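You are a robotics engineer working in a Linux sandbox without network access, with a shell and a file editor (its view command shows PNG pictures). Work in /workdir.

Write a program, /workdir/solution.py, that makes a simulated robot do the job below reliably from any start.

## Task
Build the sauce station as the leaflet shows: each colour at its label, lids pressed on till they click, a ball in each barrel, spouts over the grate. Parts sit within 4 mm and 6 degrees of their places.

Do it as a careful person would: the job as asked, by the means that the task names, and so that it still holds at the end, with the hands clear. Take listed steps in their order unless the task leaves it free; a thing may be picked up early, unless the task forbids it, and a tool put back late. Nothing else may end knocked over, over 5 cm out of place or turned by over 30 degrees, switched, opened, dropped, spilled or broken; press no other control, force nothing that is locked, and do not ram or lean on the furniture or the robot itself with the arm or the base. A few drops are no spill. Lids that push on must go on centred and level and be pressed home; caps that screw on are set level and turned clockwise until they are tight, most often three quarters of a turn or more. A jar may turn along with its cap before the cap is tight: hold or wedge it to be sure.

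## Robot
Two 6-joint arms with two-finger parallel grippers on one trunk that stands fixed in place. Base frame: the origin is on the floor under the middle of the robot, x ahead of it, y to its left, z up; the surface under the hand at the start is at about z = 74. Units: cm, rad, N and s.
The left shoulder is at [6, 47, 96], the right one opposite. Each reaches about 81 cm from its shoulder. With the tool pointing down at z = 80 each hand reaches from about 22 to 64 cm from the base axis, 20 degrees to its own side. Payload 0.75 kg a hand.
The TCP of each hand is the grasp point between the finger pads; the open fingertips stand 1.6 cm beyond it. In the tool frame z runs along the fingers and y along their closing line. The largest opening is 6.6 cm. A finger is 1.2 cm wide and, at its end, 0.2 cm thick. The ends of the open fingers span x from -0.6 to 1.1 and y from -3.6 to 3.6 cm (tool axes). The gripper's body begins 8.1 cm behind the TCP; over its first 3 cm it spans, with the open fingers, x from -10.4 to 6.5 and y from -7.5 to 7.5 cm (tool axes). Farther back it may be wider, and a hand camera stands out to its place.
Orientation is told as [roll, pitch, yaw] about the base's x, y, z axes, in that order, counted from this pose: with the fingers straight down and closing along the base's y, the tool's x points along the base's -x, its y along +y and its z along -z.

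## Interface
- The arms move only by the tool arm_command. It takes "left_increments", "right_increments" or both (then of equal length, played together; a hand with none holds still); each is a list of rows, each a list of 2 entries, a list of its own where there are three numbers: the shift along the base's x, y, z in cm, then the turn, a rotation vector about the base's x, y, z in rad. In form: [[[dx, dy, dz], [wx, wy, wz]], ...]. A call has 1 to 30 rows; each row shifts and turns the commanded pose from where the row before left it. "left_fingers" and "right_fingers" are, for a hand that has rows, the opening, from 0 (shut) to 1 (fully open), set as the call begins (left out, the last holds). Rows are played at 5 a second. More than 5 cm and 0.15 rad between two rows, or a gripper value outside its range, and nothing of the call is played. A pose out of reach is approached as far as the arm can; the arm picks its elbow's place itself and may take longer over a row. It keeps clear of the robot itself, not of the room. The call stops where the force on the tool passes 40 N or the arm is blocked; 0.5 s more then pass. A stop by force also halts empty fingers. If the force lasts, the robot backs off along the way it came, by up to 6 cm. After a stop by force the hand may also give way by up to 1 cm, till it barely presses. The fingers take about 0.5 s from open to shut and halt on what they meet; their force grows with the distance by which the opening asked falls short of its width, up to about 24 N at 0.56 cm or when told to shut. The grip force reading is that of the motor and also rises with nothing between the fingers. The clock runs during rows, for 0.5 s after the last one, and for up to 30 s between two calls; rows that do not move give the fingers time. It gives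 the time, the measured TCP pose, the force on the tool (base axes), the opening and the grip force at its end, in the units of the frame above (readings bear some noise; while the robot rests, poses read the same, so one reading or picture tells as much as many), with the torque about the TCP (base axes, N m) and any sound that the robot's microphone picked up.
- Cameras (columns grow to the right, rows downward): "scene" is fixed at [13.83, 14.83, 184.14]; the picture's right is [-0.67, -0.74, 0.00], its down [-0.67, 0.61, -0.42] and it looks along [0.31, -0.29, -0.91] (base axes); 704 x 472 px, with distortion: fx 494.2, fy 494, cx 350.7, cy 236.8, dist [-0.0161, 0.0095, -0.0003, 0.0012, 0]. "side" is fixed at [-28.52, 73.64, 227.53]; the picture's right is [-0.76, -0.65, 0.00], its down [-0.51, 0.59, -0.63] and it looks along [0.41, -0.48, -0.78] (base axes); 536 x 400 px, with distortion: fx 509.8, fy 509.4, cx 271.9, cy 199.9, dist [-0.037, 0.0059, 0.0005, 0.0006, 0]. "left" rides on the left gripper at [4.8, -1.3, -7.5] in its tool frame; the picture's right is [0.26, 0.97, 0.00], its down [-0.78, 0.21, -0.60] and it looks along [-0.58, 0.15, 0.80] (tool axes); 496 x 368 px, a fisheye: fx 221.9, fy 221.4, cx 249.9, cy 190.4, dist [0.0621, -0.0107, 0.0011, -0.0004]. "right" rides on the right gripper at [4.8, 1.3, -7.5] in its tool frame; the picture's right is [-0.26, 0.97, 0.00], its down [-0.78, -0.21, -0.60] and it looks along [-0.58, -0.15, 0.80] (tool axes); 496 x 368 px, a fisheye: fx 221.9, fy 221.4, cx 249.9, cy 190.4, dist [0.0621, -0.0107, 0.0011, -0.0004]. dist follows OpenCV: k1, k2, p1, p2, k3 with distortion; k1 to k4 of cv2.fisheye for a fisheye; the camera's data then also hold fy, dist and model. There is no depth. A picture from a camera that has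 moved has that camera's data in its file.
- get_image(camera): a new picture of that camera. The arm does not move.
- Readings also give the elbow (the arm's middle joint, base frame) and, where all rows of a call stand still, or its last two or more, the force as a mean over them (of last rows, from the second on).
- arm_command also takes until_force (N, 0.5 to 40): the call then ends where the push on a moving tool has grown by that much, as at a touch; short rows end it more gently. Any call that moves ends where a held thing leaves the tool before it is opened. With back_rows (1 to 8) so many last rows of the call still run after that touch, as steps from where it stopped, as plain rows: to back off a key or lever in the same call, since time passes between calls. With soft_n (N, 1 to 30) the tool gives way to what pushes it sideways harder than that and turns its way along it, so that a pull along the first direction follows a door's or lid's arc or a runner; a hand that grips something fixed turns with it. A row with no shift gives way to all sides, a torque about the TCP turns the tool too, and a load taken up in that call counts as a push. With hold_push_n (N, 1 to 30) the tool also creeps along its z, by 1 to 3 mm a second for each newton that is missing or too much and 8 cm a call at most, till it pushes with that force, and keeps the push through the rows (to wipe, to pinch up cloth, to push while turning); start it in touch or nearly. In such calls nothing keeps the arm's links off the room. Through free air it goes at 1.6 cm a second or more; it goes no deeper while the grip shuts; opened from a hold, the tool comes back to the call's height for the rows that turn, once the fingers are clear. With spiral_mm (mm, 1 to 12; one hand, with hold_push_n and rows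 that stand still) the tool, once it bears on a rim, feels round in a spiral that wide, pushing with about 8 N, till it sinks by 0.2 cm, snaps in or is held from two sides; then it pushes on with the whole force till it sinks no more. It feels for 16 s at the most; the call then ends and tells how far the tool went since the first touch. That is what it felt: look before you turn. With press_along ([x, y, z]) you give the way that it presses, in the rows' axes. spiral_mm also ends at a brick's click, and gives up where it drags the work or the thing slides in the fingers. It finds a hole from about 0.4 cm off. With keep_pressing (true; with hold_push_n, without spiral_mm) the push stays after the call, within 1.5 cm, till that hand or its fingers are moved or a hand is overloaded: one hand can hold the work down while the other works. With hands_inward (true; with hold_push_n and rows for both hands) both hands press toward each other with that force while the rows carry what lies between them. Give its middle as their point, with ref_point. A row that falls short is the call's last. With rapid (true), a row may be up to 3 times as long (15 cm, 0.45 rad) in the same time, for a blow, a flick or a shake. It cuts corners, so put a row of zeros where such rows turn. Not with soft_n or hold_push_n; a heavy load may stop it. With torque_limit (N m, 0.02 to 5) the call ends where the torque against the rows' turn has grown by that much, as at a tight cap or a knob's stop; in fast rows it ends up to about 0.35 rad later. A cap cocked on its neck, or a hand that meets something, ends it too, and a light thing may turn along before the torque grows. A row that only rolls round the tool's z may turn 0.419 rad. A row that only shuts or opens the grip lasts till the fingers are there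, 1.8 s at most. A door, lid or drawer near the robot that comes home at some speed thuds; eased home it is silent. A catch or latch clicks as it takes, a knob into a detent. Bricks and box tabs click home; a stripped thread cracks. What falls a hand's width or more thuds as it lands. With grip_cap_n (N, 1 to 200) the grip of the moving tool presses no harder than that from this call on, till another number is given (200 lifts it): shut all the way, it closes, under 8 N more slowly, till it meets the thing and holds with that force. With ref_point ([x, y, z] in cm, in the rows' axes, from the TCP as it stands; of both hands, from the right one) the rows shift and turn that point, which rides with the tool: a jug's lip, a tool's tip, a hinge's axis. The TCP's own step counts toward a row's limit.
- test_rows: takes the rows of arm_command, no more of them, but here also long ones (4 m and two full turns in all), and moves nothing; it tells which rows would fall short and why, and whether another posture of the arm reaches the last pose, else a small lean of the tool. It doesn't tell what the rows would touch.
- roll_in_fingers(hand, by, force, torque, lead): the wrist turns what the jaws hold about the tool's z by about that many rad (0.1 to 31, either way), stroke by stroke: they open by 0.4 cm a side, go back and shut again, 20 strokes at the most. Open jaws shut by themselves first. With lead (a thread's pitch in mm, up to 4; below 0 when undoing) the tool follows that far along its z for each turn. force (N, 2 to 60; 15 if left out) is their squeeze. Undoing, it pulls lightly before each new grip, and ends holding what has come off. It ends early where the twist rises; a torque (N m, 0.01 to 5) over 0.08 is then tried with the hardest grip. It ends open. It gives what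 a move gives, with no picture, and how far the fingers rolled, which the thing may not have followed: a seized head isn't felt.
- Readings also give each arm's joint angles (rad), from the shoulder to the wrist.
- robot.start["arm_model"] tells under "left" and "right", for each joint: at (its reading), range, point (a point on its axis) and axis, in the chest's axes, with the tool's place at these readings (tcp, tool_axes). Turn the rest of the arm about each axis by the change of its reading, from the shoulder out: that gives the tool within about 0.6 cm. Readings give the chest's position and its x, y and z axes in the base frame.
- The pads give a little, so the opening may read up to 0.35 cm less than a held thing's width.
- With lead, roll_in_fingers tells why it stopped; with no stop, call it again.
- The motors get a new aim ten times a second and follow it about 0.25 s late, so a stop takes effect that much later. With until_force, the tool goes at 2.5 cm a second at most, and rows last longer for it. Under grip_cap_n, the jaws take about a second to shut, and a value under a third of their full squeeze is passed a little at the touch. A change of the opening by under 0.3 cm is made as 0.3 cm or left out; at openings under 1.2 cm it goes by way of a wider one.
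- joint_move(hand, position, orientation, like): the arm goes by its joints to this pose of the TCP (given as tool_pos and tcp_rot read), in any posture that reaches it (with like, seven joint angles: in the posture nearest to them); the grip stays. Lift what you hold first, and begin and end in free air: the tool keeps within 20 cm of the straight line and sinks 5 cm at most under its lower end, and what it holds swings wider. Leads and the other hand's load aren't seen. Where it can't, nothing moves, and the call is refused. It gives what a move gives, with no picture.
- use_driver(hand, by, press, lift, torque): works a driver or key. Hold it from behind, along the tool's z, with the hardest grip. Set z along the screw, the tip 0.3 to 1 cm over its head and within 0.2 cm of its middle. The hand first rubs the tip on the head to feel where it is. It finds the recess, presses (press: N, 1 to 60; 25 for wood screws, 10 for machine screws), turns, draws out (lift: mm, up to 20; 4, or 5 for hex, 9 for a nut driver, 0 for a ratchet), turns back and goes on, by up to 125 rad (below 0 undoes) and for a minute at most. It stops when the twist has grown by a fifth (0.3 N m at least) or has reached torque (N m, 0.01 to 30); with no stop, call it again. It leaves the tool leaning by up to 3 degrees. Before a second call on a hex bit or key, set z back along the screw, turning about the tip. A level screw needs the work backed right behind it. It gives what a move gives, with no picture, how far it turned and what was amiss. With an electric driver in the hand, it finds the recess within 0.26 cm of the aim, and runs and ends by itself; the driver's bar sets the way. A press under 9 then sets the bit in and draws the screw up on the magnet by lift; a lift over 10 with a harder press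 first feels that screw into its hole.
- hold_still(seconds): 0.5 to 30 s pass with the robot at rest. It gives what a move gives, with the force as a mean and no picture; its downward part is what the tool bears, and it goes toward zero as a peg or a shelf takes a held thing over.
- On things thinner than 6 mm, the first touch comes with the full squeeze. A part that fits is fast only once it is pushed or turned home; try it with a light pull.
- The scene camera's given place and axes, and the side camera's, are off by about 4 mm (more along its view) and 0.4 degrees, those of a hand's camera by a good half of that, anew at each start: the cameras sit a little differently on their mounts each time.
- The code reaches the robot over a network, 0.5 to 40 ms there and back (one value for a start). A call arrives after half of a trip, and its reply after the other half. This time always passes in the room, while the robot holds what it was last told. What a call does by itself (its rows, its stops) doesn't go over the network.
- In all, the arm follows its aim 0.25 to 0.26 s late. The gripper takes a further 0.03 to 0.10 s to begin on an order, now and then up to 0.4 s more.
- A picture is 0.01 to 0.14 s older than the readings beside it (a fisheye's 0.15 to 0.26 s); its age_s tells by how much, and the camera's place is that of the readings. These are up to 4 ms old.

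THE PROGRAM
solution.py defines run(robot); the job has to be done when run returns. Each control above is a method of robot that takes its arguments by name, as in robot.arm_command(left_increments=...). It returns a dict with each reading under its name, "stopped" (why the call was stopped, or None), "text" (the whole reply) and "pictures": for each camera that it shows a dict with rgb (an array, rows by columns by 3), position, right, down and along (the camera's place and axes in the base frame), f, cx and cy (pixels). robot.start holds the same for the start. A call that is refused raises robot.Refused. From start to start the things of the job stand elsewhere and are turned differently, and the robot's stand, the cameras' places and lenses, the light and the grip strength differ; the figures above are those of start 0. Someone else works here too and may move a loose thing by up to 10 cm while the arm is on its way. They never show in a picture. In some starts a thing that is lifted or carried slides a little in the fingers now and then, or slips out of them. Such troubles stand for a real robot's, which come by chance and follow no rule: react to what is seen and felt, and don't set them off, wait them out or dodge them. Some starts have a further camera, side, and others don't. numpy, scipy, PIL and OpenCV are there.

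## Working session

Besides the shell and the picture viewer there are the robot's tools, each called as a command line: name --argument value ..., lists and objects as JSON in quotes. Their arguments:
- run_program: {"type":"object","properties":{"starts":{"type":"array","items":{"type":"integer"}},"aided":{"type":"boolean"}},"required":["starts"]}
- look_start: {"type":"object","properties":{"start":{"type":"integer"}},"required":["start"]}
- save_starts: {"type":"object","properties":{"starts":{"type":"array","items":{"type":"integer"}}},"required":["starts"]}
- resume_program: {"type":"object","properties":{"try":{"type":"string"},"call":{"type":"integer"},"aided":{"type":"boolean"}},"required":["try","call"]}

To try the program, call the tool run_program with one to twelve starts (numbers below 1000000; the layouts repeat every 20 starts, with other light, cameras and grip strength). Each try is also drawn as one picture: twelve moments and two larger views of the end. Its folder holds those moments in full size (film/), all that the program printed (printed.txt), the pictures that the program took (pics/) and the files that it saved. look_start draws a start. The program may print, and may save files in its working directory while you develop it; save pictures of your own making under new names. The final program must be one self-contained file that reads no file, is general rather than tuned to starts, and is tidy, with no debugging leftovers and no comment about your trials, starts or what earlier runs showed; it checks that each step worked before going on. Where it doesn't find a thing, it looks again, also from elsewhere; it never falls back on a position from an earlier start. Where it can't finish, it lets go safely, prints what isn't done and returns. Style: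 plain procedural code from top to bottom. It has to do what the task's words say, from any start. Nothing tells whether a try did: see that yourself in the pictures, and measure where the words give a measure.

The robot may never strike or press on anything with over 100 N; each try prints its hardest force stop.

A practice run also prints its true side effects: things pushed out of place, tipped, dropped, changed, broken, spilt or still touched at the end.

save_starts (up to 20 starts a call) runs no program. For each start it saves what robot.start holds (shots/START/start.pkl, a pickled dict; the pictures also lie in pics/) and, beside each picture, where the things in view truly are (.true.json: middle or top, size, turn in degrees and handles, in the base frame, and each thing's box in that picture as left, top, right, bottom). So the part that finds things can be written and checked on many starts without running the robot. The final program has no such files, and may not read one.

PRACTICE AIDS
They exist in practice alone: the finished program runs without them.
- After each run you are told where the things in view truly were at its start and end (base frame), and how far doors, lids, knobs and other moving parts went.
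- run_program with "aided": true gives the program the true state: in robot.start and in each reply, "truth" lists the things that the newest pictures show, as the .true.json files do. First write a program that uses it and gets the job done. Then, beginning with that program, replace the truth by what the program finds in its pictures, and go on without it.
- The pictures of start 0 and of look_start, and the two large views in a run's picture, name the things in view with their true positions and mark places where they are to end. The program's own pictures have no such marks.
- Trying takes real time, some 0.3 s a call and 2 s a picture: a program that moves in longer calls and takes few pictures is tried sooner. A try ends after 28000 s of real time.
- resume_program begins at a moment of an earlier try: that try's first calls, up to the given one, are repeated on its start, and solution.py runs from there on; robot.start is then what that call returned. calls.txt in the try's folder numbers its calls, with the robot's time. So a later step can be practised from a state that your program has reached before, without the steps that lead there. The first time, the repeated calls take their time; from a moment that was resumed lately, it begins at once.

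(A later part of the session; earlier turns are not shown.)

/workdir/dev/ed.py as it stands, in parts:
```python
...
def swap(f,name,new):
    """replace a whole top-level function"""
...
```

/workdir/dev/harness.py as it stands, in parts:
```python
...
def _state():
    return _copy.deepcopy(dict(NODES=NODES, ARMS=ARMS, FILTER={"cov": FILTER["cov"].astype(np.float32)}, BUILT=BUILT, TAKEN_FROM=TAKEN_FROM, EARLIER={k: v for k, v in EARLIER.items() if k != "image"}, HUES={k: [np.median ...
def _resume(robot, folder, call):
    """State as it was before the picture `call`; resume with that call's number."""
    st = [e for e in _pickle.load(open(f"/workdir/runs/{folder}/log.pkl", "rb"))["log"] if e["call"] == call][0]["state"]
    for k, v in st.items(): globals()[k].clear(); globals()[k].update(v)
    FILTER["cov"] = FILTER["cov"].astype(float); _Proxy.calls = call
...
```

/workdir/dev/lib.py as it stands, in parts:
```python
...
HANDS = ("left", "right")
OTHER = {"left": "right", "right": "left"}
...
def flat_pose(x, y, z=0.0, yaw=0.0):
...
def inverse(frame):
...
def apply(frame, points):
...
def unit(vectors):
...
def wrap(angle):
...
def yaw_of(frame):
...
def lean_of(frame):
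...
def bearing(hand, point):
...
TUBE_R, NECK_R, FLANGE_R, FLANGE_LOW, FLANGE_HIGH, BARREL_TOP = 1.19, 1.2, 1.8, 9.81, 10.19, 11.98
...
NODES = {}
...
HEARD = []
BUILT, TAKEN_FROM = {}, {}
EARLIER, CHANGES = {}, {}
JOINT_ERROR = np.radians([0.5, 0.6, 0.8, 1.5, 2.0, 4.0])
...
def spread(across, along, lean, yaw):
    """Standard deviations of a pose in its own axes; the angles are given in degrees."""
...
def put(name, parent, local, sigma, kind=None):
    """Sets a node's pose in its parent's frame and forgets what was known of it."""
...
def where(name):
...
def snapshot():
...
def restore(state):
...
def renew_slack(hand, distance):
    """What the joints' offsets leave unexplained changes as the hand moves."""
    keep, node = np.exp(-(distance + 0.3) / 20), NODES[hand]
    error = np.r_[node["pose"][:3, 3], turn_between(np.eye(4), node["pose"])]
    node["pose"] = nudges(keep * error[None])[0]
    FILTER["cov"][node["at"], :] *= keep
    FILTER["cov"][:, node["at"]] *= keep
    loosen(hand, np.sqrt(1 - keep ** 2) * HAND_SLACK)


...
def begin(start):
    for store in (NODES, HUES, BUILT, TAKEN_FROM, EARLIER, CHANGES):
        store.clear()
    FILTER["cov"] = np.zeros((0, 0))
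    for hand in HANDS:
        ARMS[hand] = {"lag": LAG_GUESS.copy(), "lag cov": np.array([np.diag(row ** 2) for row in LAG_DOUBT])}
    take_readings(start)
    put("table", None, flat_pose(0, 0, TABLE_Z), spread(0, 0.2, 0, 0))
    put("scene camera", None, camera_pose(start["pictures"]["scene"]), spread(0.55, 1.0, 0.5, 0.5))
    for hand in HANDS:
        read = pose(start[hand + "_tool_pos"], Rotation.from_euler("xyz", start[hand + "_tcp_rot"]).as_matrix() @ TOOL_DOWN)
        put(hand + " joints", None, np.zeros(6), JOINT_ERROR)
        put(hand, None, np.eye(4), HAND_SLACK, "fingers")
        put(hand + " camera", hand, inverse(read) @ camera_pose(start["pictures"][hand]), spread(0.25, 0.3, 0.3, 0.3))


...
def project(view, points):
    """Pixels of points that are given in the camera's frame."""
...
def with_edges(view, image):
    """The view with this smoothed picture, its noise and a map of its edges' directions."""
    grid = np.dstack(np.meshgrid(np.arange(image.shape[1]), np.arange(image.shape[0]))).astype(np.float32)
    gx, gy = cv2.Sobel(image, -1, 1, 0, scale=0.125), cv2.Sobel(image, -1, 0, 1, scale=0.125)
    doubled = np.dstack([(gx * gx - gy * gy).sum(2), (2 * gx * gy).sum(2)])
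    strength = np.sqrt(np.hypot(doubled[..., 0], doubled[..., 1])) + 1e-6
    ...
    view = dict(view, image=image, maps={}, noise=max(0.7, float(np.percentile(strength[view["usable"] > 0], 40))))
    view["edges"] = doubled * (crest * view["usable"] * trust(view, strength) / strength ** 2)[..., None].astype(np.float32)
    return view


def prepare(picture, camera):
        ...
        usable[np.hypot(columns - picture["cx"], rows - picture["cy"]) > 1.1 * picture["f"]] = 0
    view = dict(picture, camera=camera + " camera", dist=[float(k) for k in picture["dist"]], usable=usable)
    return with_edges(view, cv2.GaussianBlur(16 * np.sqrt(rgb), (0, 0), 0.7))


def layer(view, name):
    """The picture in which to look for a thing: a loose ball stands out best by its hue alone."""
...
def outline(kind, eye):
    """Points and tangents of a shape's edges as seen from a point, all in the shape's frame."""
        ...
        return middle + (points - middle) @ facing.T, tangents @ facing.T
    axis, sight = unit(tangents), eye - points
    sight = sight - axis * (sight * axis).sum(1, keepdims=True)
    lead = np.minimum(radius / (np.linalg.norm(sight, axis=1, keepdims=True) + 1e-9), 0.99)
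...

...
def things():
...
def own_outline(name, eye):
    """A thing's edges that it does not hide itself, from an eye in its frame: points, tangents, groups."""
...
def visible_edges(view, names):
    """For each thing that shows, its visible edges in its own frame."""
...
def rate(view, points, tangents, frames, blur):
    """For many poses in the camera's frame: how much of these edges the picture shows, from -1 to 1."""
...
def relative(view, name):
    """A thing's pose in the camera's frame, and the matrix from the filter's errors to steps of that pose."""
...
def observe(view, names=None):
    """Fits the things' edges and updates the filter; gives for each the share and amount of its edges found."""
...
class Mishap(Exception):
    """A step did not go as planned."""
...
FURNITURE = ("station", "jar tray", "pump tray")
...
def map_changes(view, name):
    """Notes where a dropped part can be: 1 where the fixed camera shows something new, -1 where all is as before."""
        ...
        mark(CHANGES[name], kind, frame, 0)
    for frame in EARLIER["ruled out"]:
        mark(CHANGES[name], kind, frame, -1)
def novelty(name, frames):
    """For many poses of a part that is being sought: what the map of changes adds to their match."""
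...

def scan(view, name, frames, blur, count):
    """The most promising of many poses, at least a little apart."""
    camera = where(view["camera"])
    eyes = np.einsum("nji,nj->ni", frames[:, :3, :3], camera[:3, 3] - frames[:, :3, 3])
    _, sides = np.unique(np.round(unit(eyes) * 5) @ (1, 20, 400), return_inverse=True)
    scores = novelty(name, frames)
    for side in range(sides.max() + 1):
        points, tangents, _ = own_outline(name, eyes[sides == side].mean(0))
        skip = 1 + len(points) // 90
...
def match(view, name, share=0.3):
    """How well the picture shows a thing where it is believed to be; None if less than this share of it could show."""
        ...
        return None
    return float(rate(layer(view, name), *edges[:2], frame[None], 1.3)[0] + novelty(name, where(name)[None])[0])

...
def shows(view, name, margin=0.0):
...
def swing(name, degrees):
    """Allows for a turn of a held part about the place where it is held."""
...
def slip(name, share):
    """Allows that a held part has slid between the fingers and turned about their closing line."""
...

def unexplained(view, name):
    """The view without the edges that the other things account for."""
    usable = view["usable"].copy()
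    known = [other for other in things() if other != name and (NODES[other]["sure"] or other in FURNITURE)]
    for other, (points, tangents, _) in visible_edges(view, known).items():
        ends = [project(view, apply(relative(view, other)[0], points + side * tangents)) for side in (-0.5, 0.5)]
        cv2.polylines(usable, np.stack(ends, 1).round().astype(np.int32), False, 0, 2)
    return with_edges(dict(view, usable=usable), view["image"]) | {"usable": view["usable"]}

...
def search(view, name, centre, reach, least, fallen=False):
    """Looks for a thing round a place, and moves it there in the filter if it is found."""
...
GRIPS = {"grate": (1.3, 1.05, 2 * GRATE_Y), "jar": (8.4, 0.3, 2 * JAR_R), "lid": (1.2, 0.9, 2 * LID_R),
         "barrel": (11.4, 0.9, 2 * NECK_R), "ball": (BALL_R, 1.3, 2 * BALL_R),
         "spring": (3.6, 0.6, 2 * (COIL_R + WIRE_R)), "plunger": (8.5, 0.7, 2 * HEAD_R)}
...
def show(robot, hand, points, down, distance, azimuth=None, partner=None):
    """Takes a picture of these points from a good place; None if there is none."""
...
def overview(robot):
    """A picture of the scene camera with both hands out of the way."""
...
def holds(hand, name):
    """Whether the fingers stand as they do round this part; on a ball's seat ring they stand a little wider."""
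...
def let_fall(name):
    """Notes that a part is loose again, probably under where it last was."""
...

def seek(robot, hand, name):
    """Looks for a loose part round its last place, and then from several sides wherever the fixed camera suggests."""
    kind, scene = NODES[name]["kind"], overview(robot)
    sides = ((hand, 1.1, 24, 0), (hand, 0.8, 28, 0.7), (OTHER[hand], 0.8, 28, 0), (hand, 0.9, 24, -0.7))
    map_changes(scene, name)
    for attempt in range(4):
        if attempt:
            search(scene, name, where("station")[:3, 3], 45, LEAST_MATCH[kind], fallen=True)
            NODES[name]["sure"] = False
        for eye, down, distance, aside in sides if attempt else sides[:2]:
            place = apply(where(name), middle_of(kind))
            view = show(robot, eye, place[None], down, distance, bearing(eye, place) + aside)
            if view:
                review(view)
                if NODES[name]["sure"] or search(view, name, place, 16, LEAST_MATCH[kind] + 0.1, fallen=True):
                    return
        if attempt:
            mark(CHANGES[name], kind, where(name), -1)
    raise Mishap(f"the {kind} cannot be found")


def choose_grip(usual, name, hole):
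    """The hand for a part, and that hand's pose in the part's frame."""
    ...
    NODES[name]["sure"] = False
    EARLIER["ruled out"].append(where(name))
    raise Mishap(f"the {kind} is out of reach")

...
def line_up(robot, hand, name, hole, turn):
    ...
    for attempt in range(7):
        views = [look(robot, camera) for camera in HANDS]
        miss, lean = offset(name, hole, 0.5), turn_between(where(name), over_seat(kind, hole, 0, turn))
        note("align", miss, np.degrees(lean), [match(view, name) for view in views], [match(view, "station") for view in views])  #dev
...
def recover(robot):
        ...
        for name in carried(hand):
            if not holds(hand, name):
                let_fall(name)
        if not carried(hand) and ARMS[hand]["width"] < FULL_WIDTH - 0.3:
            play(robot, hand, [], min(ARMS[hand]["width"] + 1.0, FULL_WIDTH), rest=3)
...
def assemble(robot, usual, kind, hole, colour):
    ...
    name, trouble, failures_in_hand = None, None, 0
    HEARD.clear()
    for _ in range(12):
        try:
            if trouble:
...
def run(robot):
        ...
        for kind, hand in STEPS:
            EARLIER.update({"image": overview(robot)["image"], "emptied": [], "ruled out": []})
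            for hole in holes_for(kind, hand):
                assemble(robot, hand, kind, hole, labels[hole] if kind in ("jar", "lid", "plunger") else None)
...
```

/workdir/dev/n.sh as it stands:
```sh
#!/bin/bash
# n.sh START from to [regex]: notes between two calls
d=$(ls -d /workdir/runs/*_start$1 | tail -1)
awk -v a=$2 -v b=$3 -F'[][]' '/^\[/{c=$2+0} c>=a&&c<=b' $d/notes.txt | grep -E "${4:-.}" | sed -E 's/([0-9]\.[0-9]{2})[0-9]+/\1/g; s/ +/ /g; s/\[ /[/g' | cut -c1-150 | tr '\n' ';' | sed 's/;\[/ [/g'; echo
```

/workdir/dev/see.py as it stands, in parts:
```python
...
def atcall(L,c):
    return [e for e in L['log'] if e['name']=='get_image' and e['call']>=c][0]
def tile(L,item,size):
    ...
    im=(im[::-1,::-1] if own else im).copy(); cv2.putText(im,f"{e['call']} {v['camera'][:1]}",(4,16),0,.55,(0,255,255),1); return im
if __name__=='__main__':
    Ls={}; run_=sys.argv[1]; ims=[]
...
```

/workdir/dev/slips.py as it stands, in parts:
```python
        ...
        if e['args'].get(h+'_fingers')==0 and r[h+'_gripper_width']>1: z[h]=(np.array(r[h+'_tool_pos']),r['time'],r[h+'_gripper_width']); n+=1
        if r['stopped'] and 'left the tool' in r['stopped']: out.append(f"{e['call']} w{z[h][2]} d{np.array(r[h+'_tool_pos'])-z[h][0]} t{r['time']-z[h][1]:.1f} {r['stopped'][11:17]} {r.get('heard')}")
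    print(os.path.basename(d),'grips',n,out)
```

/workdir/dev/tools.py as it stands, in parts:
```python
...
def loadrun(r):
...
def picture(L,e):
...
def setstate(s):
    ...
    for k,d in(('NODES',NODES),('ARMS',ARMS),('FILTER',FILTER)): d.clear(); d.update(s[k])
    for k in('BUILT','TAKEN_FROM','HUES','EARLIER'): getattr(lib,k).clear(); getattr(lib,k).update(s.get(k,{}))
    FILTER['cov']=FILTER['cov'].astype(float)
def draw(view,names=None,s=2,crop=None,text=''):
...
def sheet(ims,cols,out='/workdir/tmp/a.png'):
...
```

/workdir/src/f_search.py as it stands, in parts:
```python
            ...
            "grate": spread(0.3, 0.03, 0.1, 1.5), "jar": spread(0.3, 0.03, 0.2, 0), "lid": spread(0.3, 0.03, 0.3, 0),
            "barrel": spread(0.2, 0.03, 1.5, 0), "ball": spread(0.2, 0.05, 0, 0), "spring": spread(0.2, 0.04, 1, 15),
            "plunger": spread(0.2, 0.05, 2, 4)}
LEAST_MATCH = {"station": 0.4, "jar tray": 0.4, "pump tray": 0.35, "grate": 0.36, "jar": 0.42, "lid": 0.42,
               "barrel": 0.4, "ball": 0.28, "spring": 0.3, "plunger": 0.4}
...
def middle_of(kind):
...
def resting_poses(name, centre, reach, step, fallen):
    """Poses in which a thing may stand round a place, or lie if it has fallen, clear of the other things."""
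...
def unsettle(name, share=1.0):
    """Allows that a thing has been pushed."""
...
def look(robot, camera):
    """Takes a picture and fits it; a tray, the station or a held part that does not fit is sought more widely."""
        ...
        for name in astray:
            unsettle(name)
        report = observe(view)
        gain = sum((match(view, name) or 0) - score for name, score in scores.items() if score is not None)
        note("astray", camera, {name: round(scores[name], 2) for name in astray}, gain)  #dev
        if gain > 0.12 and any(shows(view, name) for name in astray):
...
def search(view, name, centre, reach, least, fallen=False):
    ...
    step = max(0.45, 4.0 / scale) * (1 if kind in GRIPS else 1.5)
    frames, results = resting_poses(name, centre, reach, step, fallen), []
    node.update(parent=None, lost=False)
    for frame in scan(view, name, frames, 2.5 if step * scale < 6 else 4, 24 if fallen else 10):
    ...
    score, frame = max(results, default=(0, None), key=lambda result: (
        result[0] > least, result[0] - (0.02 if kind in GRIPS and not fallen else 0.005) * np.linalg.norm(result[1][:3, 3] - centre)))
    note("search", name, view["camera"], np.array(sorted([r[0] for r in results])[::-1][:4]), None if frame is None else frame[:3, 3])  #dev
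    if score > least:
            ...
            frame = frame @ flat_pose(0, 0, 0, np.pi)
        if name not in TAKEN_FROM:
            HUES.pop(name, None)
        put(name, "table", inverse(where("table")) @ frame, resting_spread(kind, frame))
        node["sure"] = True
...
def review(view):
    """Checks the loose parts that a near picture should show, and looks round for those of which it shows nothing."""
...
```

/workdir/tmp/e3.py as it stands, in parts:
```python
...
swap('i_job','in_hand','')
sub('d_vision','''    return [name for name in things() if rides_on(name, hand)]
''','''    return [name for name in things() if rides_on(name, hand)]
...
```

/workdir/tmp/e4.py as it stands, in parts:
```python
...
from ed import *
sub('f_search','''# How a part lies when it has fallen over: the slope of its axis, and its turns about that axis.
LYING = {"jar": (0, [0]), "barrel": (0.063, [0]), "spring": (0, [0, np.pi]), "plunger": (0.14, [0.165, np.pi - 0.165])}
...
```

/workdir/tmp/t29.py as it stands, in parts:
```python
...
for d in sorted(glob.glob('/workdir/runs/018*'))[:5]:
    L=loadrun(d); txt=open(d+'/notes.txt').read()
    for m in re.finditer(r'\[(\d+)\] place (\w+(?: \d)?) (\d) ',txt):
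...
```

View /workdir/tmp/a.png

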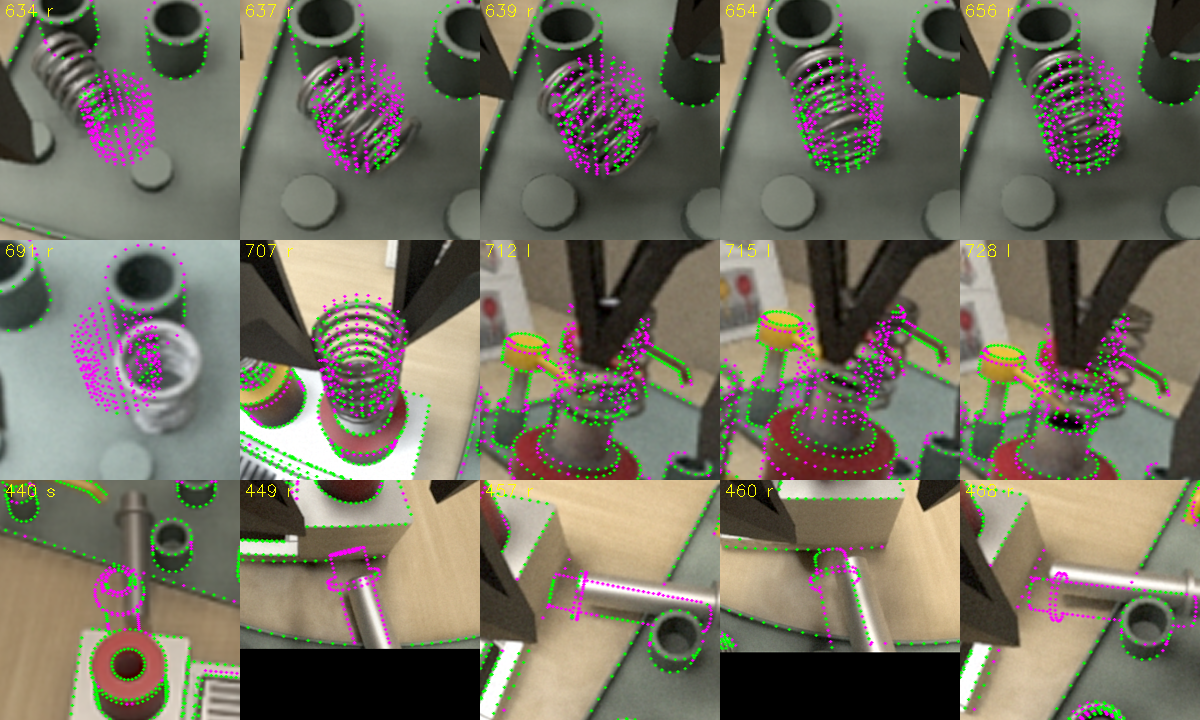

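```bash
cd /workdir && sed -n '/^SHAPES/,$p' src/b_shapes.py | grep -n -A7 -E '"(barrel|spring)"' | cut -c1-200 | head -30; grep -E "COIL_R|NECK_R" src/b_shapes.py | head -3; cat > tmp/t35.py <<'E'
from see import *
L=loadrun(sys.argv[1]); n=sys.argv[2].replace('_',' '); k=n.split()[0]; mid={'spring':2.2,'barrel':6,'jar':4.95}[k]
for c in sys.argv[3:]:
    e=atcall(L,int(c)); setstate(e['state']); v=picture(L,e); observe(v); f=where(n); p=apply(f,(0,0,mid))
    T=[t for t in e['reply']['truth'] if k in t['name']]
    if not T: continue
    t=min(T,key=lambda t:np.linalg.norm(t['centre']-p)); B=[t for t in e['reply']['truth'] if 'barrel' in t['name']]
    b=[(np.array(t_['centre'])-apply(where(x),(0,0,6))) for t_ in B for x in BUILT.values() if 'barrel' in x and np.linalg.norm(np.array(t_['centre'])-apply(where(x),(0,0,6)))<2]
    print(e['call'],v['camera'][0],'true-bel',t['centre']-p,'tilt',t['tilt'],'bel',round(np.degrees(lean_of(f)),1),'yaw',t['yaw'],round(np.degrees(yaw_of(f))),'barrels',np.mean(b,0) if b else '')
E
./py tmp/t35.py 166 spring_2 694 696 701 706 707 712 713 715 728 729 731; ./py tmp/t35.py 166 spring_1 640 650 655 660; dev/n.sh 166 600 682 "spring|align|lowered"
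```

```text
TUBE_R, NECK_R, FLANGE_R, FLANGE_LOW, FLANGE_HIGH, BARREL_TOP = 1.19, 1.2, 1.8, 9.81, 10.19, 11.98
COIL_R, WIRE_R, COIL_LOW, COIL_HIGH, SPRING_TOP = 1.53, 0.12, 0.26, 4.1, 4.42
    wire = np.c_[COIL_R * np.cos(2 * np.pi * turns), COIL_R * np.sin(2 * np.pi * turns), heights]
694 r true-bel [-0.6  -0.18  0.19] tilt 0 bel 6.6 yaw -87.0 46 barrels [ 0.37 -0.23  0.13]
696 r true-bel [-0.62 -0.17  0.19] tilt 0 bel 6.8 yaw -87.0 50 barrels [ 0.33 -0.19  0.13]
701 r true-bel [-0.29 -0.1   0.35] tilt 0 bel 6.8 yaw -88.0 50 barrels [ 0.34 -0.21  0.13]
706 l true-bel [-0.21 -0.38  0.38] tilt 6 bel 1.6 yaw -57.0 81 barrels [ 0.25 -0.16  0.12]
707 r true-bel [-0.22 -0.43  0.37] tilt 6 bel 1.3 yaw -57.0 81 barrels [ 0.26 -0.19  0.13]
712 l true-bel [-0.2  -0.35  0.39] tilt 6 bel 0.0 yaw -58.0 80 barrels [ 0.27 -0.16  0.13]
713 r true-bel [-0.19 -0.35  0.3 ] tilt 6 bel 0.3 yaw -58.0 81 barrels [ 0.28 -0.15  0.13]
715 l true-bel [-0.67 -0.61  0.96] tilt 4 bel 1.2 yaw -58.0 81 barrels [ 0.26 -0.16  0.13]
728 l true-bel [-0.52 -0.5   0.53] tilt 5 bel 0.2 yaw -58.0 81 barrels [ 0.25 -0.12  0.13]
729 r true-bel [-0.49 -0.54  0.51] tilt 5 bel 0.1 yaw -58.0 81 barrels [ 0.26 -0.1   0.13]
731 l true-bel [-0.54 -0.61  0.49] tilt 6 bel 1.9 yaw -58.0 81 barrels [ 0.31 -0.07  0.13]
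643 r true-bel [ 0.02 -0.12  0.18] tilt 0 bel 1.4 yaw -96.0 -99 barrels [ 0.27 -0.16  0.14]
651 l true-bel [ 0.06 -0.13  0.26] tilt 0 bel 0.3 yaw -96.0 -101 barrels [ 0.25 -0.17  0.14]
655 r true-bel [ 0.15 -0.24  0.35] tilt 0 bel 1.3 yaw -75.0 -79 barrels [ 0.27 -0.17  0.14]
660 l true-bel [ 0.18 -0.28  0.15] tilt 1 bel 0.2 yaw -76.0 -79 barrels [ 0.24 -0.19  0.14]
[601] align [-0.02 0.05 -0.09] [0.04 0.41 0. ] [0.74, 0.05] [0.83, 0.72] [603] lowered -0.15 [-0.12 0.03 -0.02] 0.22 0.04 [614] plan spring 0 right 2.03 25. [617] before spring 0 0.59 [619] before spring 0 0.46 [621] grip spring 3.16 [623] lifted spring 0 0.42 3.16 [623] place spring 0 0 0.18 340. [629] align [-0.04 0.09 1.45] [0.36 -0.13 0.16] [0.5, 0.46] [0.62, None] [632] align [0. 0.04 0.03] [-0.01 0.14 -0.04] [0.35, 0.45] [0.66, None] [634] lowered 1.79 [0.17 0.07 0.09] 0.32 0.52 [638] inspect spring 0 left 0.44 [639] inspect spring 0 right 0.53 [639] placed spring 0 [-0. 0.01 0.02] 0.34 -19.44 [639] plan spring 1 right 1.61 5. [643] before spring 1 0.37 [645] before spring 1 0.43 [647] grip spring 3.24 [649] lifted spring 1 0.42 3.24 [649] place spring 1 1 0.07 10. [655] align [-0.11 0.02 1.49] [1.29 -0.17 -0.66] [0.45, 0.44] [0.69, 0.85] [658] align [-0.07 0.02 0. ] [-0.03 -0.06 -0.38] [0.38, 0.47] [0.69, 0.9] [660] lowered 1.79 [0.04 -0.02 0.08] 0.24 0.34 [664] inspect spring 1 left 0.45 [665] inspect spring 1 right 0.5 [665] placed spring 1 [0.01 0.04 0.06] 1.55 10.01 [665] plan spring 2 right 1.56 5. [669] before spring 2 0.44 [671] before spring 2 0.41 [673] grip spring 3.16 [675] lifted spring 2 0.4 3.16 [675] place spring 2 2 0.19 30. [682] MISHAP spring 2 DROPPED;
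```

```bash
cd /workdir && cat > tmp/t36.py <<'E'
from see import *
N=[]; lib.note=lambda *a:N.append(a)
def withchanges(L,e,n):
    S=[x for x in L['log'] if x['name']=='get_image' and x['args']['camera']=='scene' and x['call']<=e['call']]
    k=NODES[n]['kind']; ref=[x for x in S if not any(k in m for m in x['state']['TAKEN_FROM'])][-1]
    EARLIER['image']=picture(L,ref)['image']; EARLIER['ruled out']=[]; sc=picture(L,S[-1]); map_changes(sc,n); return sc
if __name__=='__main__':
    L=loadrun('166'); n='spring 2'; e=atcall(L,691); setstate(e['state']); sc=withchanges(L,e,n); v=picture(L,e); observe(v); NODES[n]['sure']=False
    def rep(s): f=where(n); print(s,f[:3,3],'lean %.1f yaw %.0f'%(np.degrees(lean_of(f)),np.degrees(yaw_of(f))),round(match(v,n),2))
    rep('start'); search(v,n,where(n)[:3,3],12,.4); rep('search'); observe(v,[n]); rep('observe')
    for c in (694,696): setstate(atcall(L,c)['state']); rep(c)
    print([t for t in e['reply']['truth'] if 'spring' in t['name']])
E
./py tmp/t36.py | cut -c1-400
```

```text
start [ 45.43 -35.33  74.26] lean 0.0 yaw -80 0.06
search [ 45.29 -36.98  74.24] lean 3.9 yaw 172 0.54
observe [ 45.38 -36.97  74.24] lean 5.5 yaw 171 0.58
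694 [ 45.46 -37.03  74.23] lean 5.7 yaw 45 0.11
696 [ 45.45 -37.04  74.22] lean 6.5 yaw 47 0.06
[{'name': 'pump spring', 'centre': [46.1, 0.8, 88.9], 'size': [3.4, 3.4, 4.5], 'yaw': -114.0, 'tilt': 0, 'foot_top_z': [86.6, 91.1]}, {'name': 'pump spring', 'centre': [46.3, -7.6, 88.9], 'size': [3.4, 3.4, 4.5], 'yaw': -76.0, 'tilt': 0, 'foot_top_z': [86.6, 91.1]}, {'name': 'pump spring', 'centre': [44.6, -37.2, 76.6], 'size': [3.4, 3.4, 4.5], 'yaw': -87.0, 'tilt': 0, 'foot_top_z': [74.4, 78.9]}]
```

```bash
cd /workdir && cat > tmp/t37.py <<'E'
from see import *
lib.note=lambda *a:None
L=loadrun('166'); n='spring 2'
for c in (701,707,712,722):
    e=atcall(L,c); setstate(e['state']); v=picture(L,e); observe(v); s=snapshot(); out=[]
    t=min([t for t in e['reply']['truth'] if 'spring' in t['name']],key=lambda t:np.linalg.norm(t['centre']-where(n)[:3,3]))
    for y in range(0,360,45):
        restore(s); put(n,NODES[n]['parent'],NODES[n]['pose']@flat_pose(0,0,0,np.radians(y)),spread(.15,.12,0,20)); swing(n,3); slip(n,1); observe(v,[n])
        out.append('%.2f/%.1f/%d'%(match(v,n),np.linalg.norm(t['centre']-apply(where(n),(0,0,2.2))-np.array([.2,-.15,.15])),np.degrees(wrap(yaw_of(where(n))-np.radians(t['yaw'])))))
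    print(c,v['camera'][0],*out)
E
./py tmp/t37.py; cat > tmp/t38.py <<'E'
from t36 import *
L=loadrun('171'); n='barrel 0'
for c in (443,446,457,468):
    e=atcall(L,c); setstate(e['state']); sc=withchanges(L,e,n); v=picture(L,e); NODES[n]['lost']=True; observe(v); NODES[n]['lost']=False; NODES[n]['sure']=False
    t=[t for t in e['reply']['truth'] if 'barrel' in t['name'] and t['tilt']>30][0]; s=snapshot(); out=[]
    for w in (v,sc):
      for R,cen in ((1.2,np.array(t['centre'])),(16,where(n)[:3,3])):
        restore(s); search(w,n,cen,R,0,True); f=where(n); out.append('%.2f(%.2f) e%.1f az%d'%(N[-1][3][0],novelty(n,f[None])[0],np.linalg.norm(apply(f,(0,0,6))-t['centre']),np.degrees(np.arctan2(f[1,2],f[0,2]))))
    print(c,t['tilt'],' | '.join(out))
m=CHANGES[n]['changes']; c=project(sc,apply(inverse(where('scene camera')),t['centre'])).astype(int); sl=np.s_[c[1]-45:c[1]+45,c[0]-45:c[0]+45]
d=np.linalg.norm(sc['image']-EARLIER['image'],axis=2)
sheet([cv2.resize(i,(270,270),interpolation=cv2.INTER_NEAREST) for i in (sc['rgb'][sl][...,::-1],np.repeat((127+127*m[sl])[...,None],3,2).astype(np.uint8),np.repeat(np.clip(3*d[sl],0,255)[...,None],3,2).astype(np.uint8))],3)
E
PYTHONPATH=tmp ./py tmp/t38.py
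```

```text
701 r 0.42/0.7/118 0.44/0.8/176 0.43/0.5/-135 0.44/0.7/-78 0.39/0.6/-43 0.44/0.8/-7 0.47/0.6/39 0.44/0.6/86
707 r 0.46/0.5/122 0.47/0.5/160 0.46/0.6/-134 0.47/0.7/-91 0.46/0.7/-45 0.46/0.6/-13 0.45/0.9/45 0.46/0.8/99
712 l 0.34/0.2/138 0.32/0.1/-170 0.32/0.3/-105 0.34/0.2/-71 0.34/0.2/-34 0.34/0.1/2 0.35/0.1/44 0.35/0.1/101
722 r 0.47/0.6/140 0.50/0.5/174 0.50/0.5/-134 0.49/0.5/-90 0.48/0.4/-53 0.50/0.6/5 0.48/0.6/39 0.48/0.7/92Traceback (most recent call last):
  File "/workdir/tmp/t38.py", line 1, in <module>
    from t36 import *
  File "/workdir/tmp/t36.py", line 1, in <module>
    from see import *
  File "/workdir/dev/see.py", line 1, in <module>
    from tools import *
  File "/workdir/dev/tools.py", line 3, in <module>
    import numpy as np, cv2
ModuleNotFoundError: No module named 'cv2'
```

View /workdir/tmp/a.png

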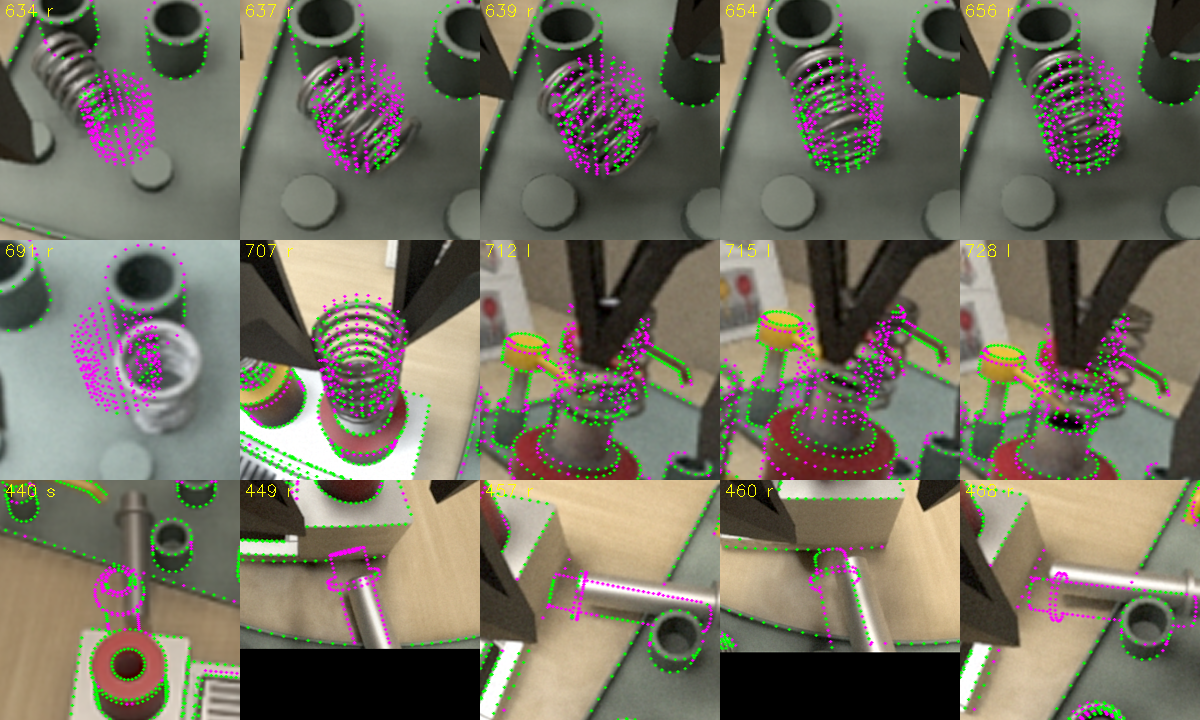

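```bash
cd /workdir && ./py tmp/t38.py && cp tmp/a.png tmp/b.png
```

```text
443 93 0.43(0.15) e2.0 az-78 | 0.47(0.14) e5.4 az-4 | 0.48(0.18) e3.1 az-65 | 0.56(0.13) e5.9 az15
446 93 0.52(0.25) e0.9 az104 | 0.53(0.23) e1.9 az106 | 0.44(0.21) e4.5 az59 | 0.57(0.13) e5.8 az15
457 93 0.50(0.20) e0.7 az104 | 0.48(0.21) e1.6 az110 | 0.55(0.11) e4.9 az176 | 0.57(0.14) e5.8 az15
468 93 0.49(0.12) e2.9 az-74 | 0.48(0.20) e2.3 az95 | 0.52(0.11) e4.8 az175 | 0.58(0.14) e5.9 az15
```

View /workdir/tmp/b.png

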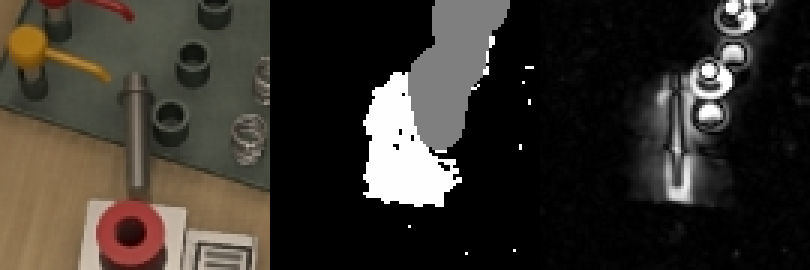

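```bash
cd /workdir && python - <<'E'
import sys; sys.path.insert(0,'dev'); from ed import *
swap('f_search','mark','''def cover(image, view, kind, frame, value):
    """Writes a value over all of a shape's outline in a picture."""
    local = inverse(where(view["camera"])) @ frame
    hull = cv2.convexHull(project(view, apply(local, outline(kind, inverse(local)[:3, 3])[0])).astype(np.int32))
    cv2.fillConvexPoly(image, hull, value)
    cv2.polylines(image, [hull], True, value, 5)''')
swap('f_search','map_changes','''def new_edges(view, name):
    """The fixed camera's view with only those edges that a part can have added by falling somewhere."""
    kind = NODES[name]["kind"]
    change, slope = (np.hypot(*np.linalg.norm(np.gradient(image, axis=(0, 1)), axis=3))
                     for image in (view["image"] - EARLIER["image"], view["image"]))
    usable = (view["usable"] * ((change > 0.6 * slope) & (change > 3 * np.median(change)) | (name not in TAKEN_FROM))).astype(np.uint8)
    for frame in EARLIER["emptied"]:
        cover(usable, view, kind, frame, 1)
    for frame in EARLIER["ruled out"]:
        cover(usable, view, kind, frame, 0)
    return unexplained(dict(view, kept=usable), name)''')
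swap('f_search','novelty','''def rate_poses(view, name, frames, blur):
    """For many poses of a thing in the base frame: how much of its edges the picture shows."""
    camera = where(view["camera"])
    eyes = np.einsum("nji,nj->ni", frames[:, :3, :3], camera[:3, 3] - frames[:, :3, 3])
    _, sides = np.unique(np.round(unit(eyes) * 5) @ (1, 20, 400), return_inverse=True)
    scores = np.zeros(len(frames))
    for side in range(sides.max() + 1):
        points, tangents, _ = own_outline(name, eyes[sides == side].mean(0))
        skip = 1 + len(points) // 90
        scores[sides == side] = rate(layer(view, name), points[::skip], tangents[::skip] * skip, inverse(camera) @ frames[sides == side], blur)
    return np.where((frames[:, :3, 3] - camera[:3, 3]) @ camera[:3, 2] < 3, -1, scores)


def second_opinion(view, name, frames):
    """What the fixed camera's new edges add to a hand camera's match of a dropped part in these poses."""
    if name not in CHANGES or view["camera"] == "scene camera":
        return np.zeros(len(frames))
    return 0.7 * (rate_poses(CHANGES[name], name, frames, 2.5) - 0.2)''')
swap('f_search','scan','''def scan(view, name, frames, blur, count):
    """The most promising of many poses, at least a little apart."""
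    scores, best = rate_poses(view, name, frames, blur) + second_opinion(view, name, frames), []
    while len(best) < count and scores.max() > 0.05:
        best.append(frames[scores.argmax()])
        scores[(np.linalg.norm(frames[:, :3, 3] - best[-1][:3, 3], axis=1) < 1.3)
               & (np.einsum("nij,ij->n", frames[:, :3, :3], best[-1][:3, :3]) > 2.7)] = -1
    return best''')
sub('f_search','novelty(name, where(name)[None])[0]','second_opinion(view, name, where(name)[None])[0]')
swap('f_search','unexplained','''def unexplained(view, name):
    """The view without the edges that the other things account for."""
    kept = view["kept"].copy()
    known = [other for other in things() if other != name and (NODES[other]["sure"] or other in FURNITURE)]
    for other, (points, tangents, _) in visible_edges(view, known).items():
        ends = [project(view, apply(relative(view, other)[0], points + side * tangents)) for side in (-0.5, 0.5)]
        cv2.polylines(kept, np.stack(ends, 1).round().astype(np.int32), False, 0, 2)
    return with_edges(dict(view, kept=kept), view["image"])''')
sub('d_vision','crest * view["usable"] * trust','crest * view["kept"] * trust')
sub('d_vision','dist=[float(k) for k in picture["dist"]], usable=usable)','dist=[float(k) for k in picture["dist"]], usable=usable, kept=usable)')
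sub('f_search','return unexplained(dict(view, kept=usable), name)','return with_edges(dict(view, kept=kept), view["image"])')
sub('f_search','''    usable = (view["usable"] * ((change''','''    kept = (view["usable"] * ((change''')
sub('f_search','cover(usable, view','cover(kept, view',0)
E
python build.py; cat > tmp/t39.py <<'E'
from see import *
N=[]; lib.note=lambda *a:N.append(a)
MID={'jar':(0,0,4.95),'barrel':(0,0,6),'spring':(0,0,2.2),'plunger':(0,-3.0,4.7),'ball':(0,0,.8),'lid':(0,0,.8)}
def drops(pats):
    for d in sorted(sum([glob.glob('/workdir/runs/'+p) for p in pats],[])):
        L=loadrun(d)
        for l in open(d+'/notes.txt'):
            if 'MISHAP' in l and ('DROPPED' in l or 'left the tool' in l):
                w=l.split(); yield L,int(w[0][1:-1]),w[2]+' '+w[3]
ims=[]
for L,c,n in drops(sys.argv[1:]):
    k=n.split()[0]; P=[x for x in L['log'] if x['name']=='get_image']; S=[x for x in P if x['args']['camera']=='scene']
    ref=[x for x in S if not any(k in m for m in x['state']['TAKEN_FROM'])][-1]; e=[x for x in S if x['call']>c][0]; h=[x for x in P if x['call']>e['call']][0]
    setstate(e['state']); CHANGES.clear(); EARLIER['image']=picture(L,ref)['image']; sc=new_edges(picture(L,e),n); t0=time.time()
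    known=[apply(where(m),MID[k]) for m in things() if k in m and m!=n]+[apply(where(b),(0,0,2)) for b in BUILT.values() if 'barrel' in b and k=='ball']
    T=[t for t in e['reply']['truth']+h['reply']['truth'] if k in t['name'] and min(np.linalg.norm(t['centre']-p) for p in known)>1.5]
    if not T: print(L['dir'][-3:],n,'unseen'); continue
    t=T[0]; rep=lambda:'%s e%.1f lean%d az%d'%(N[-1][3][:2],np.linalg.norm(apply(where(n),MID[k])-t['centre']),np.degrees(lean_of(where(n))),np.degrees(np.arctan2(where(n)[1,2],where(n)[0,2])))
    search(sc,n,where('station')[:3,3],45,0,True); a=rep(); f=where(n); im=draw(sc,[n],4,(np.array(t['centre']),140),L['dir'][-3:]); t1=time.time()-t0
    p=project(sc,apply(inverse(where('scene camera')),t['centre'])).astype(int); ed=np.clip(np.linalg.norm(sc['edges'],axis=2)*255,0,255).astype(np.uint8)[p[1]-35:p[1]+35,p[0]-35:p[0]+35]
    setstate(h['state']); v=picture(L,h); NODES[n]['lost']=True; observe(v); NODES[n]['lost']=False; NODES[n]['sure']=False; CHANGES[n]=unexplained(sc,n)
    search(v,n,where(n)[:3,3],16,0,True); print(L['dir'][-3:],n,t['tilt'],'scene',a,'%ds'%t1,'| hand',rep(),flush=True)
    ims+=[im,cv2.cvtColor(cv2.resize(ed,(280,280),interpolation=cv2.INTER_NEAREST),cv2.COLOR_GRAY2BGR)]
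sheet([cv2.resize(i,(170,170),interpolation=cv2.INTER_AREA) for i in ims],6)
E
timeout 570 ./py tmp/t39.py "020*"
```

```text
161 barrel 0 86 scene [0.49 0.48] e5.4 lean82 az-70 5s | hand [0.54 0.54] e0.8 lean86 az19
161 spring 1 90 scene [0.52 0.52] e1.0 lean89 az-35 5s | hand [0.51 0.49] e0.7 lean91 az-41
163 barrel 2 0 scene [0.56 0.36] e0.4 lean0 az168 6s | hand [0.9  0.29] e0.5 lean0 az124
163 ball 0 167 scene [] e88.5 lean0 az90 0s | hand [0 0] e88.5 lean0 az90
166 jar 0 0 scene [0.65 0.65] e0.9 lean0 az171 3s | hand [1.   0.99] e0.5 lean0 az60
166 barrel 1 86 scene [0.39 0.37] e1.1 lean88 az-3 5s | hand [0.43 0.42] e2.2 lean92 az-4
166 ball 0 96 scene [0.42 0.  ] e0.9 lean0 az90 0s | hand [0.49 0.  ] e0.8 lean0 az90
166 spring 2 0 scene [0.39 0.39] e0.6 lean1 az126 6s | hand [0.5 0.5] e0.3 lean1 az167
171 barrel 0 93 scene [0.36 0.35] e5.8 lean93 az-170 5s | hand [0.39 0.38] e2.1 lean86 az-88
```

View /workdir/tmp/a.png

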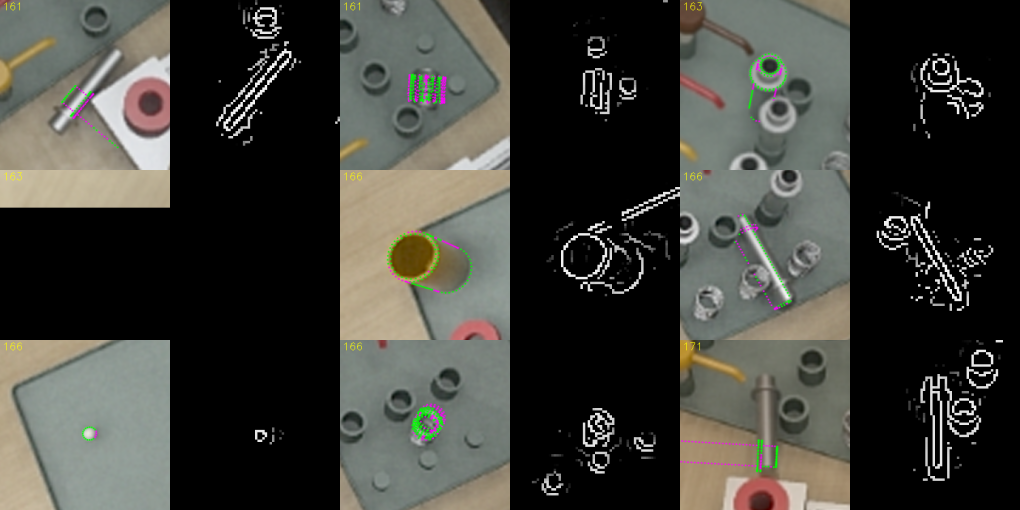

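```bash
cd /workdir && python - <<'E'
import sys; sys.path.insert(0,'dev'); from ed import *
sub('c_state','EARLIER, CHANGES = {}, {}','EARLIER, CHANGES, TRIED = {}, {}, []')
sub('c_state','EARLIER, CHANGES):','EARLIER, CHANGES, TRIED):')
swap('f_search','cover','')
swap('f_search','new_edges','''def new_edges(view, name):
    """The fixed camera's view with only the edges that are new since this step began, or lie where a grip was tried."""
    change, slope = (np.hypot(*np.linalg.norm(np.gradient(image, axis=(0, 1)), axis=3))
                     for image in (view["image"] - EARLIER["image"], view["image"]))
    kept = view["usable"] * ((change > 0.6 * slope) & (change > 3 * np.median(change)))
    for frame in TRIED:
        local = inverse(where(view["camera"])) @ frame
        pixels = project(view, apply(local, outline(NODES[name]["kind"], inverse(local)[:3, 3])[0]))
        cv2.polylines(kept, pixels.astype(np.int32)[:, None], True, 1, 5)
    return unexplained(dict(view, kept=kept), name)''')
sub('f_search','''    return 0.7 * (rate_poses(CHANGES[name], name, frames, 2.5) - 0.2)
''','''    return rate_poses(CHANGES[name], name, frames, 2.5) - 0.15


def discount(frames):
    """What counts against poses in which a grip has already been tried."""
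    return 0.08 * sum((np.linalg.norm(frames[..., :3, 3] - tried[:3, 3], axis=-1) < 2) & (frames[..., :3, 2] @ tried[:3, 2] > 0.9)
                      for tried in TRIED)
''')
sub('f_search','second_opinion(view, name, frames), []','second_opinion(view, name, frames) - discount(frames), []')
sub('f_search','''    frames, results = resting_poses(name, centre, reach, step, fallen), []
''','''    frames = resting_poses(name, centre, reach, step, fallen)
    results = [(match(view, name) or 0, where(name))] if node["sure"] and fallen else []
''')
sub('f_search','''        result[0] > least, result[0] - (0.02 if kind in GRIPS and not fallen else 0.005) * np.linalg.norm(result[1][:3, 3] - centre)))''',
'''        result[0] > least,
        result[0] - discount(result[1]) - (0.02 if kind in GRIPS and not fallen else 0.005) * np.linalg.norm(result[1][:3, 3] - centre)))''')
sub('f_search','"spring": spread(0.2, 0.04, 1, 15)','"spring": spread(0.2, 0.04, 0.3, 15)')
swap('i_job','seek','''def seek(robot, hand, name):
    """Looks for a loose part round its last place, and then from several sides wherever the fixed camera suggests."""
    kind, scene = NODES[name]["kind"], overview(robot)
    sides = ((hand, 1.1, 24, 0), (hand, 0.8, 28, 0.7), (OTHER[hand], 0.8, 28, 0), (hand, 0.9, 24, -0.7))
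    if name in TAKEN_FROM:
        CHANGES[name] = new_edges(scene, name)
    for attempt in range(3):
        if attempt == 2:
            CHANGES.pop(name, None)
        if attempt:
            search(CHANGES.get(name, scene), name, where("station")[:3, 3], 45, LEAST_MATCH[kind] - 0.1, fallen=True)
            NODES[name]["sure"] = False
        for eye, down, distance, aside in sides if attempt else sides[:2]:
            place = apply(where(name), middle_of(kind))
            view = show(robot, eye, place[None], down, distance, bearing(eye, place) + aside)
            if view:
                review(view)
                if search(view, name, place, 16, LEAST_MATCH[kind] + 0.08, fallen=True) or NODES[name]["sure"]:
                    return
        TRIED.append(where(name))
    raise Mishap(f"the {kind} cannot be found")''')
sub('i_job','''    EARLIER["ruled out"].append(where(name))
''','')
sub('i_job','''    if name not in TAKEN_FROM:
        EARLIER["emptied"].append(where(name))
''','')
sub('i_job','''    kind = NODES[name]["kind"]
    hand, hold = choose_grip(usual, name, hole)
''','''    kind = NODES[name]["kind"]
    TRIED.append(where(name))
    hand, hold = choose_grip(usual, name, hole)
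''')
sub('i_job','''            EARLIER.update({"image": overview(robot)["image"], "emptied": [], "ruled out": []})
''','''            EARLIER.update(overview(robot))
''')
sub('i_job','''    HEARD.clear()
    for _ in range(12):''','''    HEARD.clear()
    TRIED.clear()
    for _ in range(12):''')
sub('i_job','''            if not holds(hand, name):
                let_fall(name)
''','''            unsettle(name)
            if not holds(hand, name):
                let_fall(name)
''')
sub('i_job','''        views = [look(robot, camera) for camera in HANDS]
        miss, lean''','''        views = [look(robot, camera) for camera in (OTHER[hand], hand)]
        miss, lean''')
E
sed -i 's/EARLIER={k: v for k, v in EARLIER.items() if k != "image"},/TRIED=TRIED,/; s/globals()\[k\].clear(); globals()\[k\].update(v)/globals()[k].clear(); (globals()[k].extend if k == "TRIED" else globals()[k].update)(v)/' dev/harness.py
sed -i "s/for k in('BUILT','TAKEN_FROM','HUES','EARLIER')/lib.TRIED[:]=s.get('TRIED',s.get('EARLIER',{}).get('emptied',[])[-1:])\n    for k in('BUILT','TAKEN_FROM','HUES')/" dev/tools.py
python build.py; sed -i 's/CHANGES\[n\]=unexplained(sc,n)/CHANGES[n]=sc/; s/N\[-1\]\[3\]\[:2\]/N[-1][3][:4:3]/' tmp/t39.py; grep -n "^$" -c src/f_search.py; timeout 570 ./py tmp/t39.py "020*"
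```

```text
69
161 barrel 0 86 scene [0.45 0.37] e5.6 lean83 az-69 4s | hand [0.65 0.62] e0.7 lean87 az19
161 spring 1 90 scene [0.52 0.51] e0.9 lean87 az-34 5s | hand [0.71 0.59] e0.6 lean92 az-40
163 barrel 2 0 scene [0.56 0.34] e0.5 lean0 az-163 6s | hand [1.03 0.24] e0.4 lean0 az118
163 ball 0 167 scene [] e88.5 lean0 az90 0s | hand [0 0] e88.5 lean0 az90
166 jar 0 0 scene [0.62 0.36] e0.9 lean0 az-176 3s | hand [1.14 0.35] e0.5 lean0 az80
166 barrel 1 86 scene [0.37 0.31] e5.3 lean70 az-91 5s | hand [0.49 0.43] e2.2 lean93 az-4
166 ball 0 96 scene [0.42] e0.9 lean0 az90 0s | hand [0.52 0.  ] e0.8 lean0 az90
166 spring 2 0 scene [0.37 0.37] e0.7 lean0 az43 6s | hand [0.58 0.57] e0.3 lean0 az-37
171 barrel 0 93 scene [0.35 0.32] e6.1 lean90 az-164 5s | hand [0.51 0.41] e5.4 lean94 az-174
```

```bash
cd /workdir && python - <<'E'
import sys; sys.path.insert(0,'dev'); from ed import *
sub('d_vision','''    axis, sight = unit(tangents), eye - points
''','''    if kind == "barrel":
        # Seen from the side its rims crowd together, and count for less.
        tangents = tangents * np.where(radius != 0, 1, np.clip(1.8 * abs(unit(eye - (0, 0, FLANGE_LOW))[2]), 0.3, 1))
    axis, sight = unit(tangents), eye - points
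''')
E
python build.py; sed -i 's/^    k=n.split()\[0\]; P=/    k=n.split()[0]\n    if os.environ.get("K",k)!=k: continue\n    P=/' tmp/t39.py; K=barrel timeout 570 ./py tmp/t39.py "020*"; (timeout 500 ./py tmp/t30.py "019_start14[16]" "019_start151" | cut -c1-90)
```

```text
161 barrel 0 86 scene [0.53 0.52] e1.2 lean91 az15 5s | hand [1.01 0.97] e1.2 lean92 az-160
163 barrel 2 0 scene [0.56 0.34] e0.5 lean0 az165 7s | hand [1.04 0.26] e0.5 lean0 az113
166 barrel 1 86 scene [0.53 0.5 ] e1.5 lean89 az-3 5s | hand [0.79 0.68] e1.2 lean86 az-4
171 barrel 0 93 scene [0.41 0.39] e0.9 lean70 az-83 6s | hand [0.66 0.63] e1.0 lean71 az-78
141 349 r barrel up 0.34 [0.46 0.46 0.46 0.46] err 19.5 68 84 t 4
141 352 r barrel up 0.24 [0.4  0.4  0.21 0.2 ] err 16.7 74 84 t 5
141 354 r barrel up 0.26 [0.26 0.26 0.25 0.25] err 10.3 66 84 t 6
141 383 r barrel up 0.25 [0.34 0.33 0.29 0.29] err 0.1 84 84 t 4
141 385 r barrel up 0.21 [0.32 0.29 0.29 0.27] err 6.3 67 84 t 5
146 324 r barrel up 0.28 [0.56 0.54 0.53 0.46] err 1.7 94 83 t 4
146 327 r barrel up 0.23 [0.48 0.45 0.44 0.43] err 20.5 73 83 t 6
146 329 r barrel up 0.26 [0.48 0.47 0.46 0.44] err 20.5 73 83 t 6
146 355 r barrel up 0.32 [0.45 0.44 0.43 0.42] err 0.7 85 83 t 4
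146 385 r barrel up 0.30 [0.53 0.53 0.49 0.43] err 8.2 4 83 t 5
151 426 r barrel up 0.28 [0.52 0.51 0.44 0.38] err 0.5 63 64 t 5
151 429 r barrel up 0.35 [0.52 0.48 0.48 0.48] err 0.4 65 64 t 5
151 433 r barrel up 0.26 [0.51 0.49 0.45 0.4 ] err 0.4 65 64 t 4
151 435 r barrel up 0.25 [0.6  0.59 0.58 0.53] err 0.3 65 64 t 4
151 438 r barrel up 0.13 [0.59 0.52 0.39 0.38] err 0.3 65 64 t 4
```

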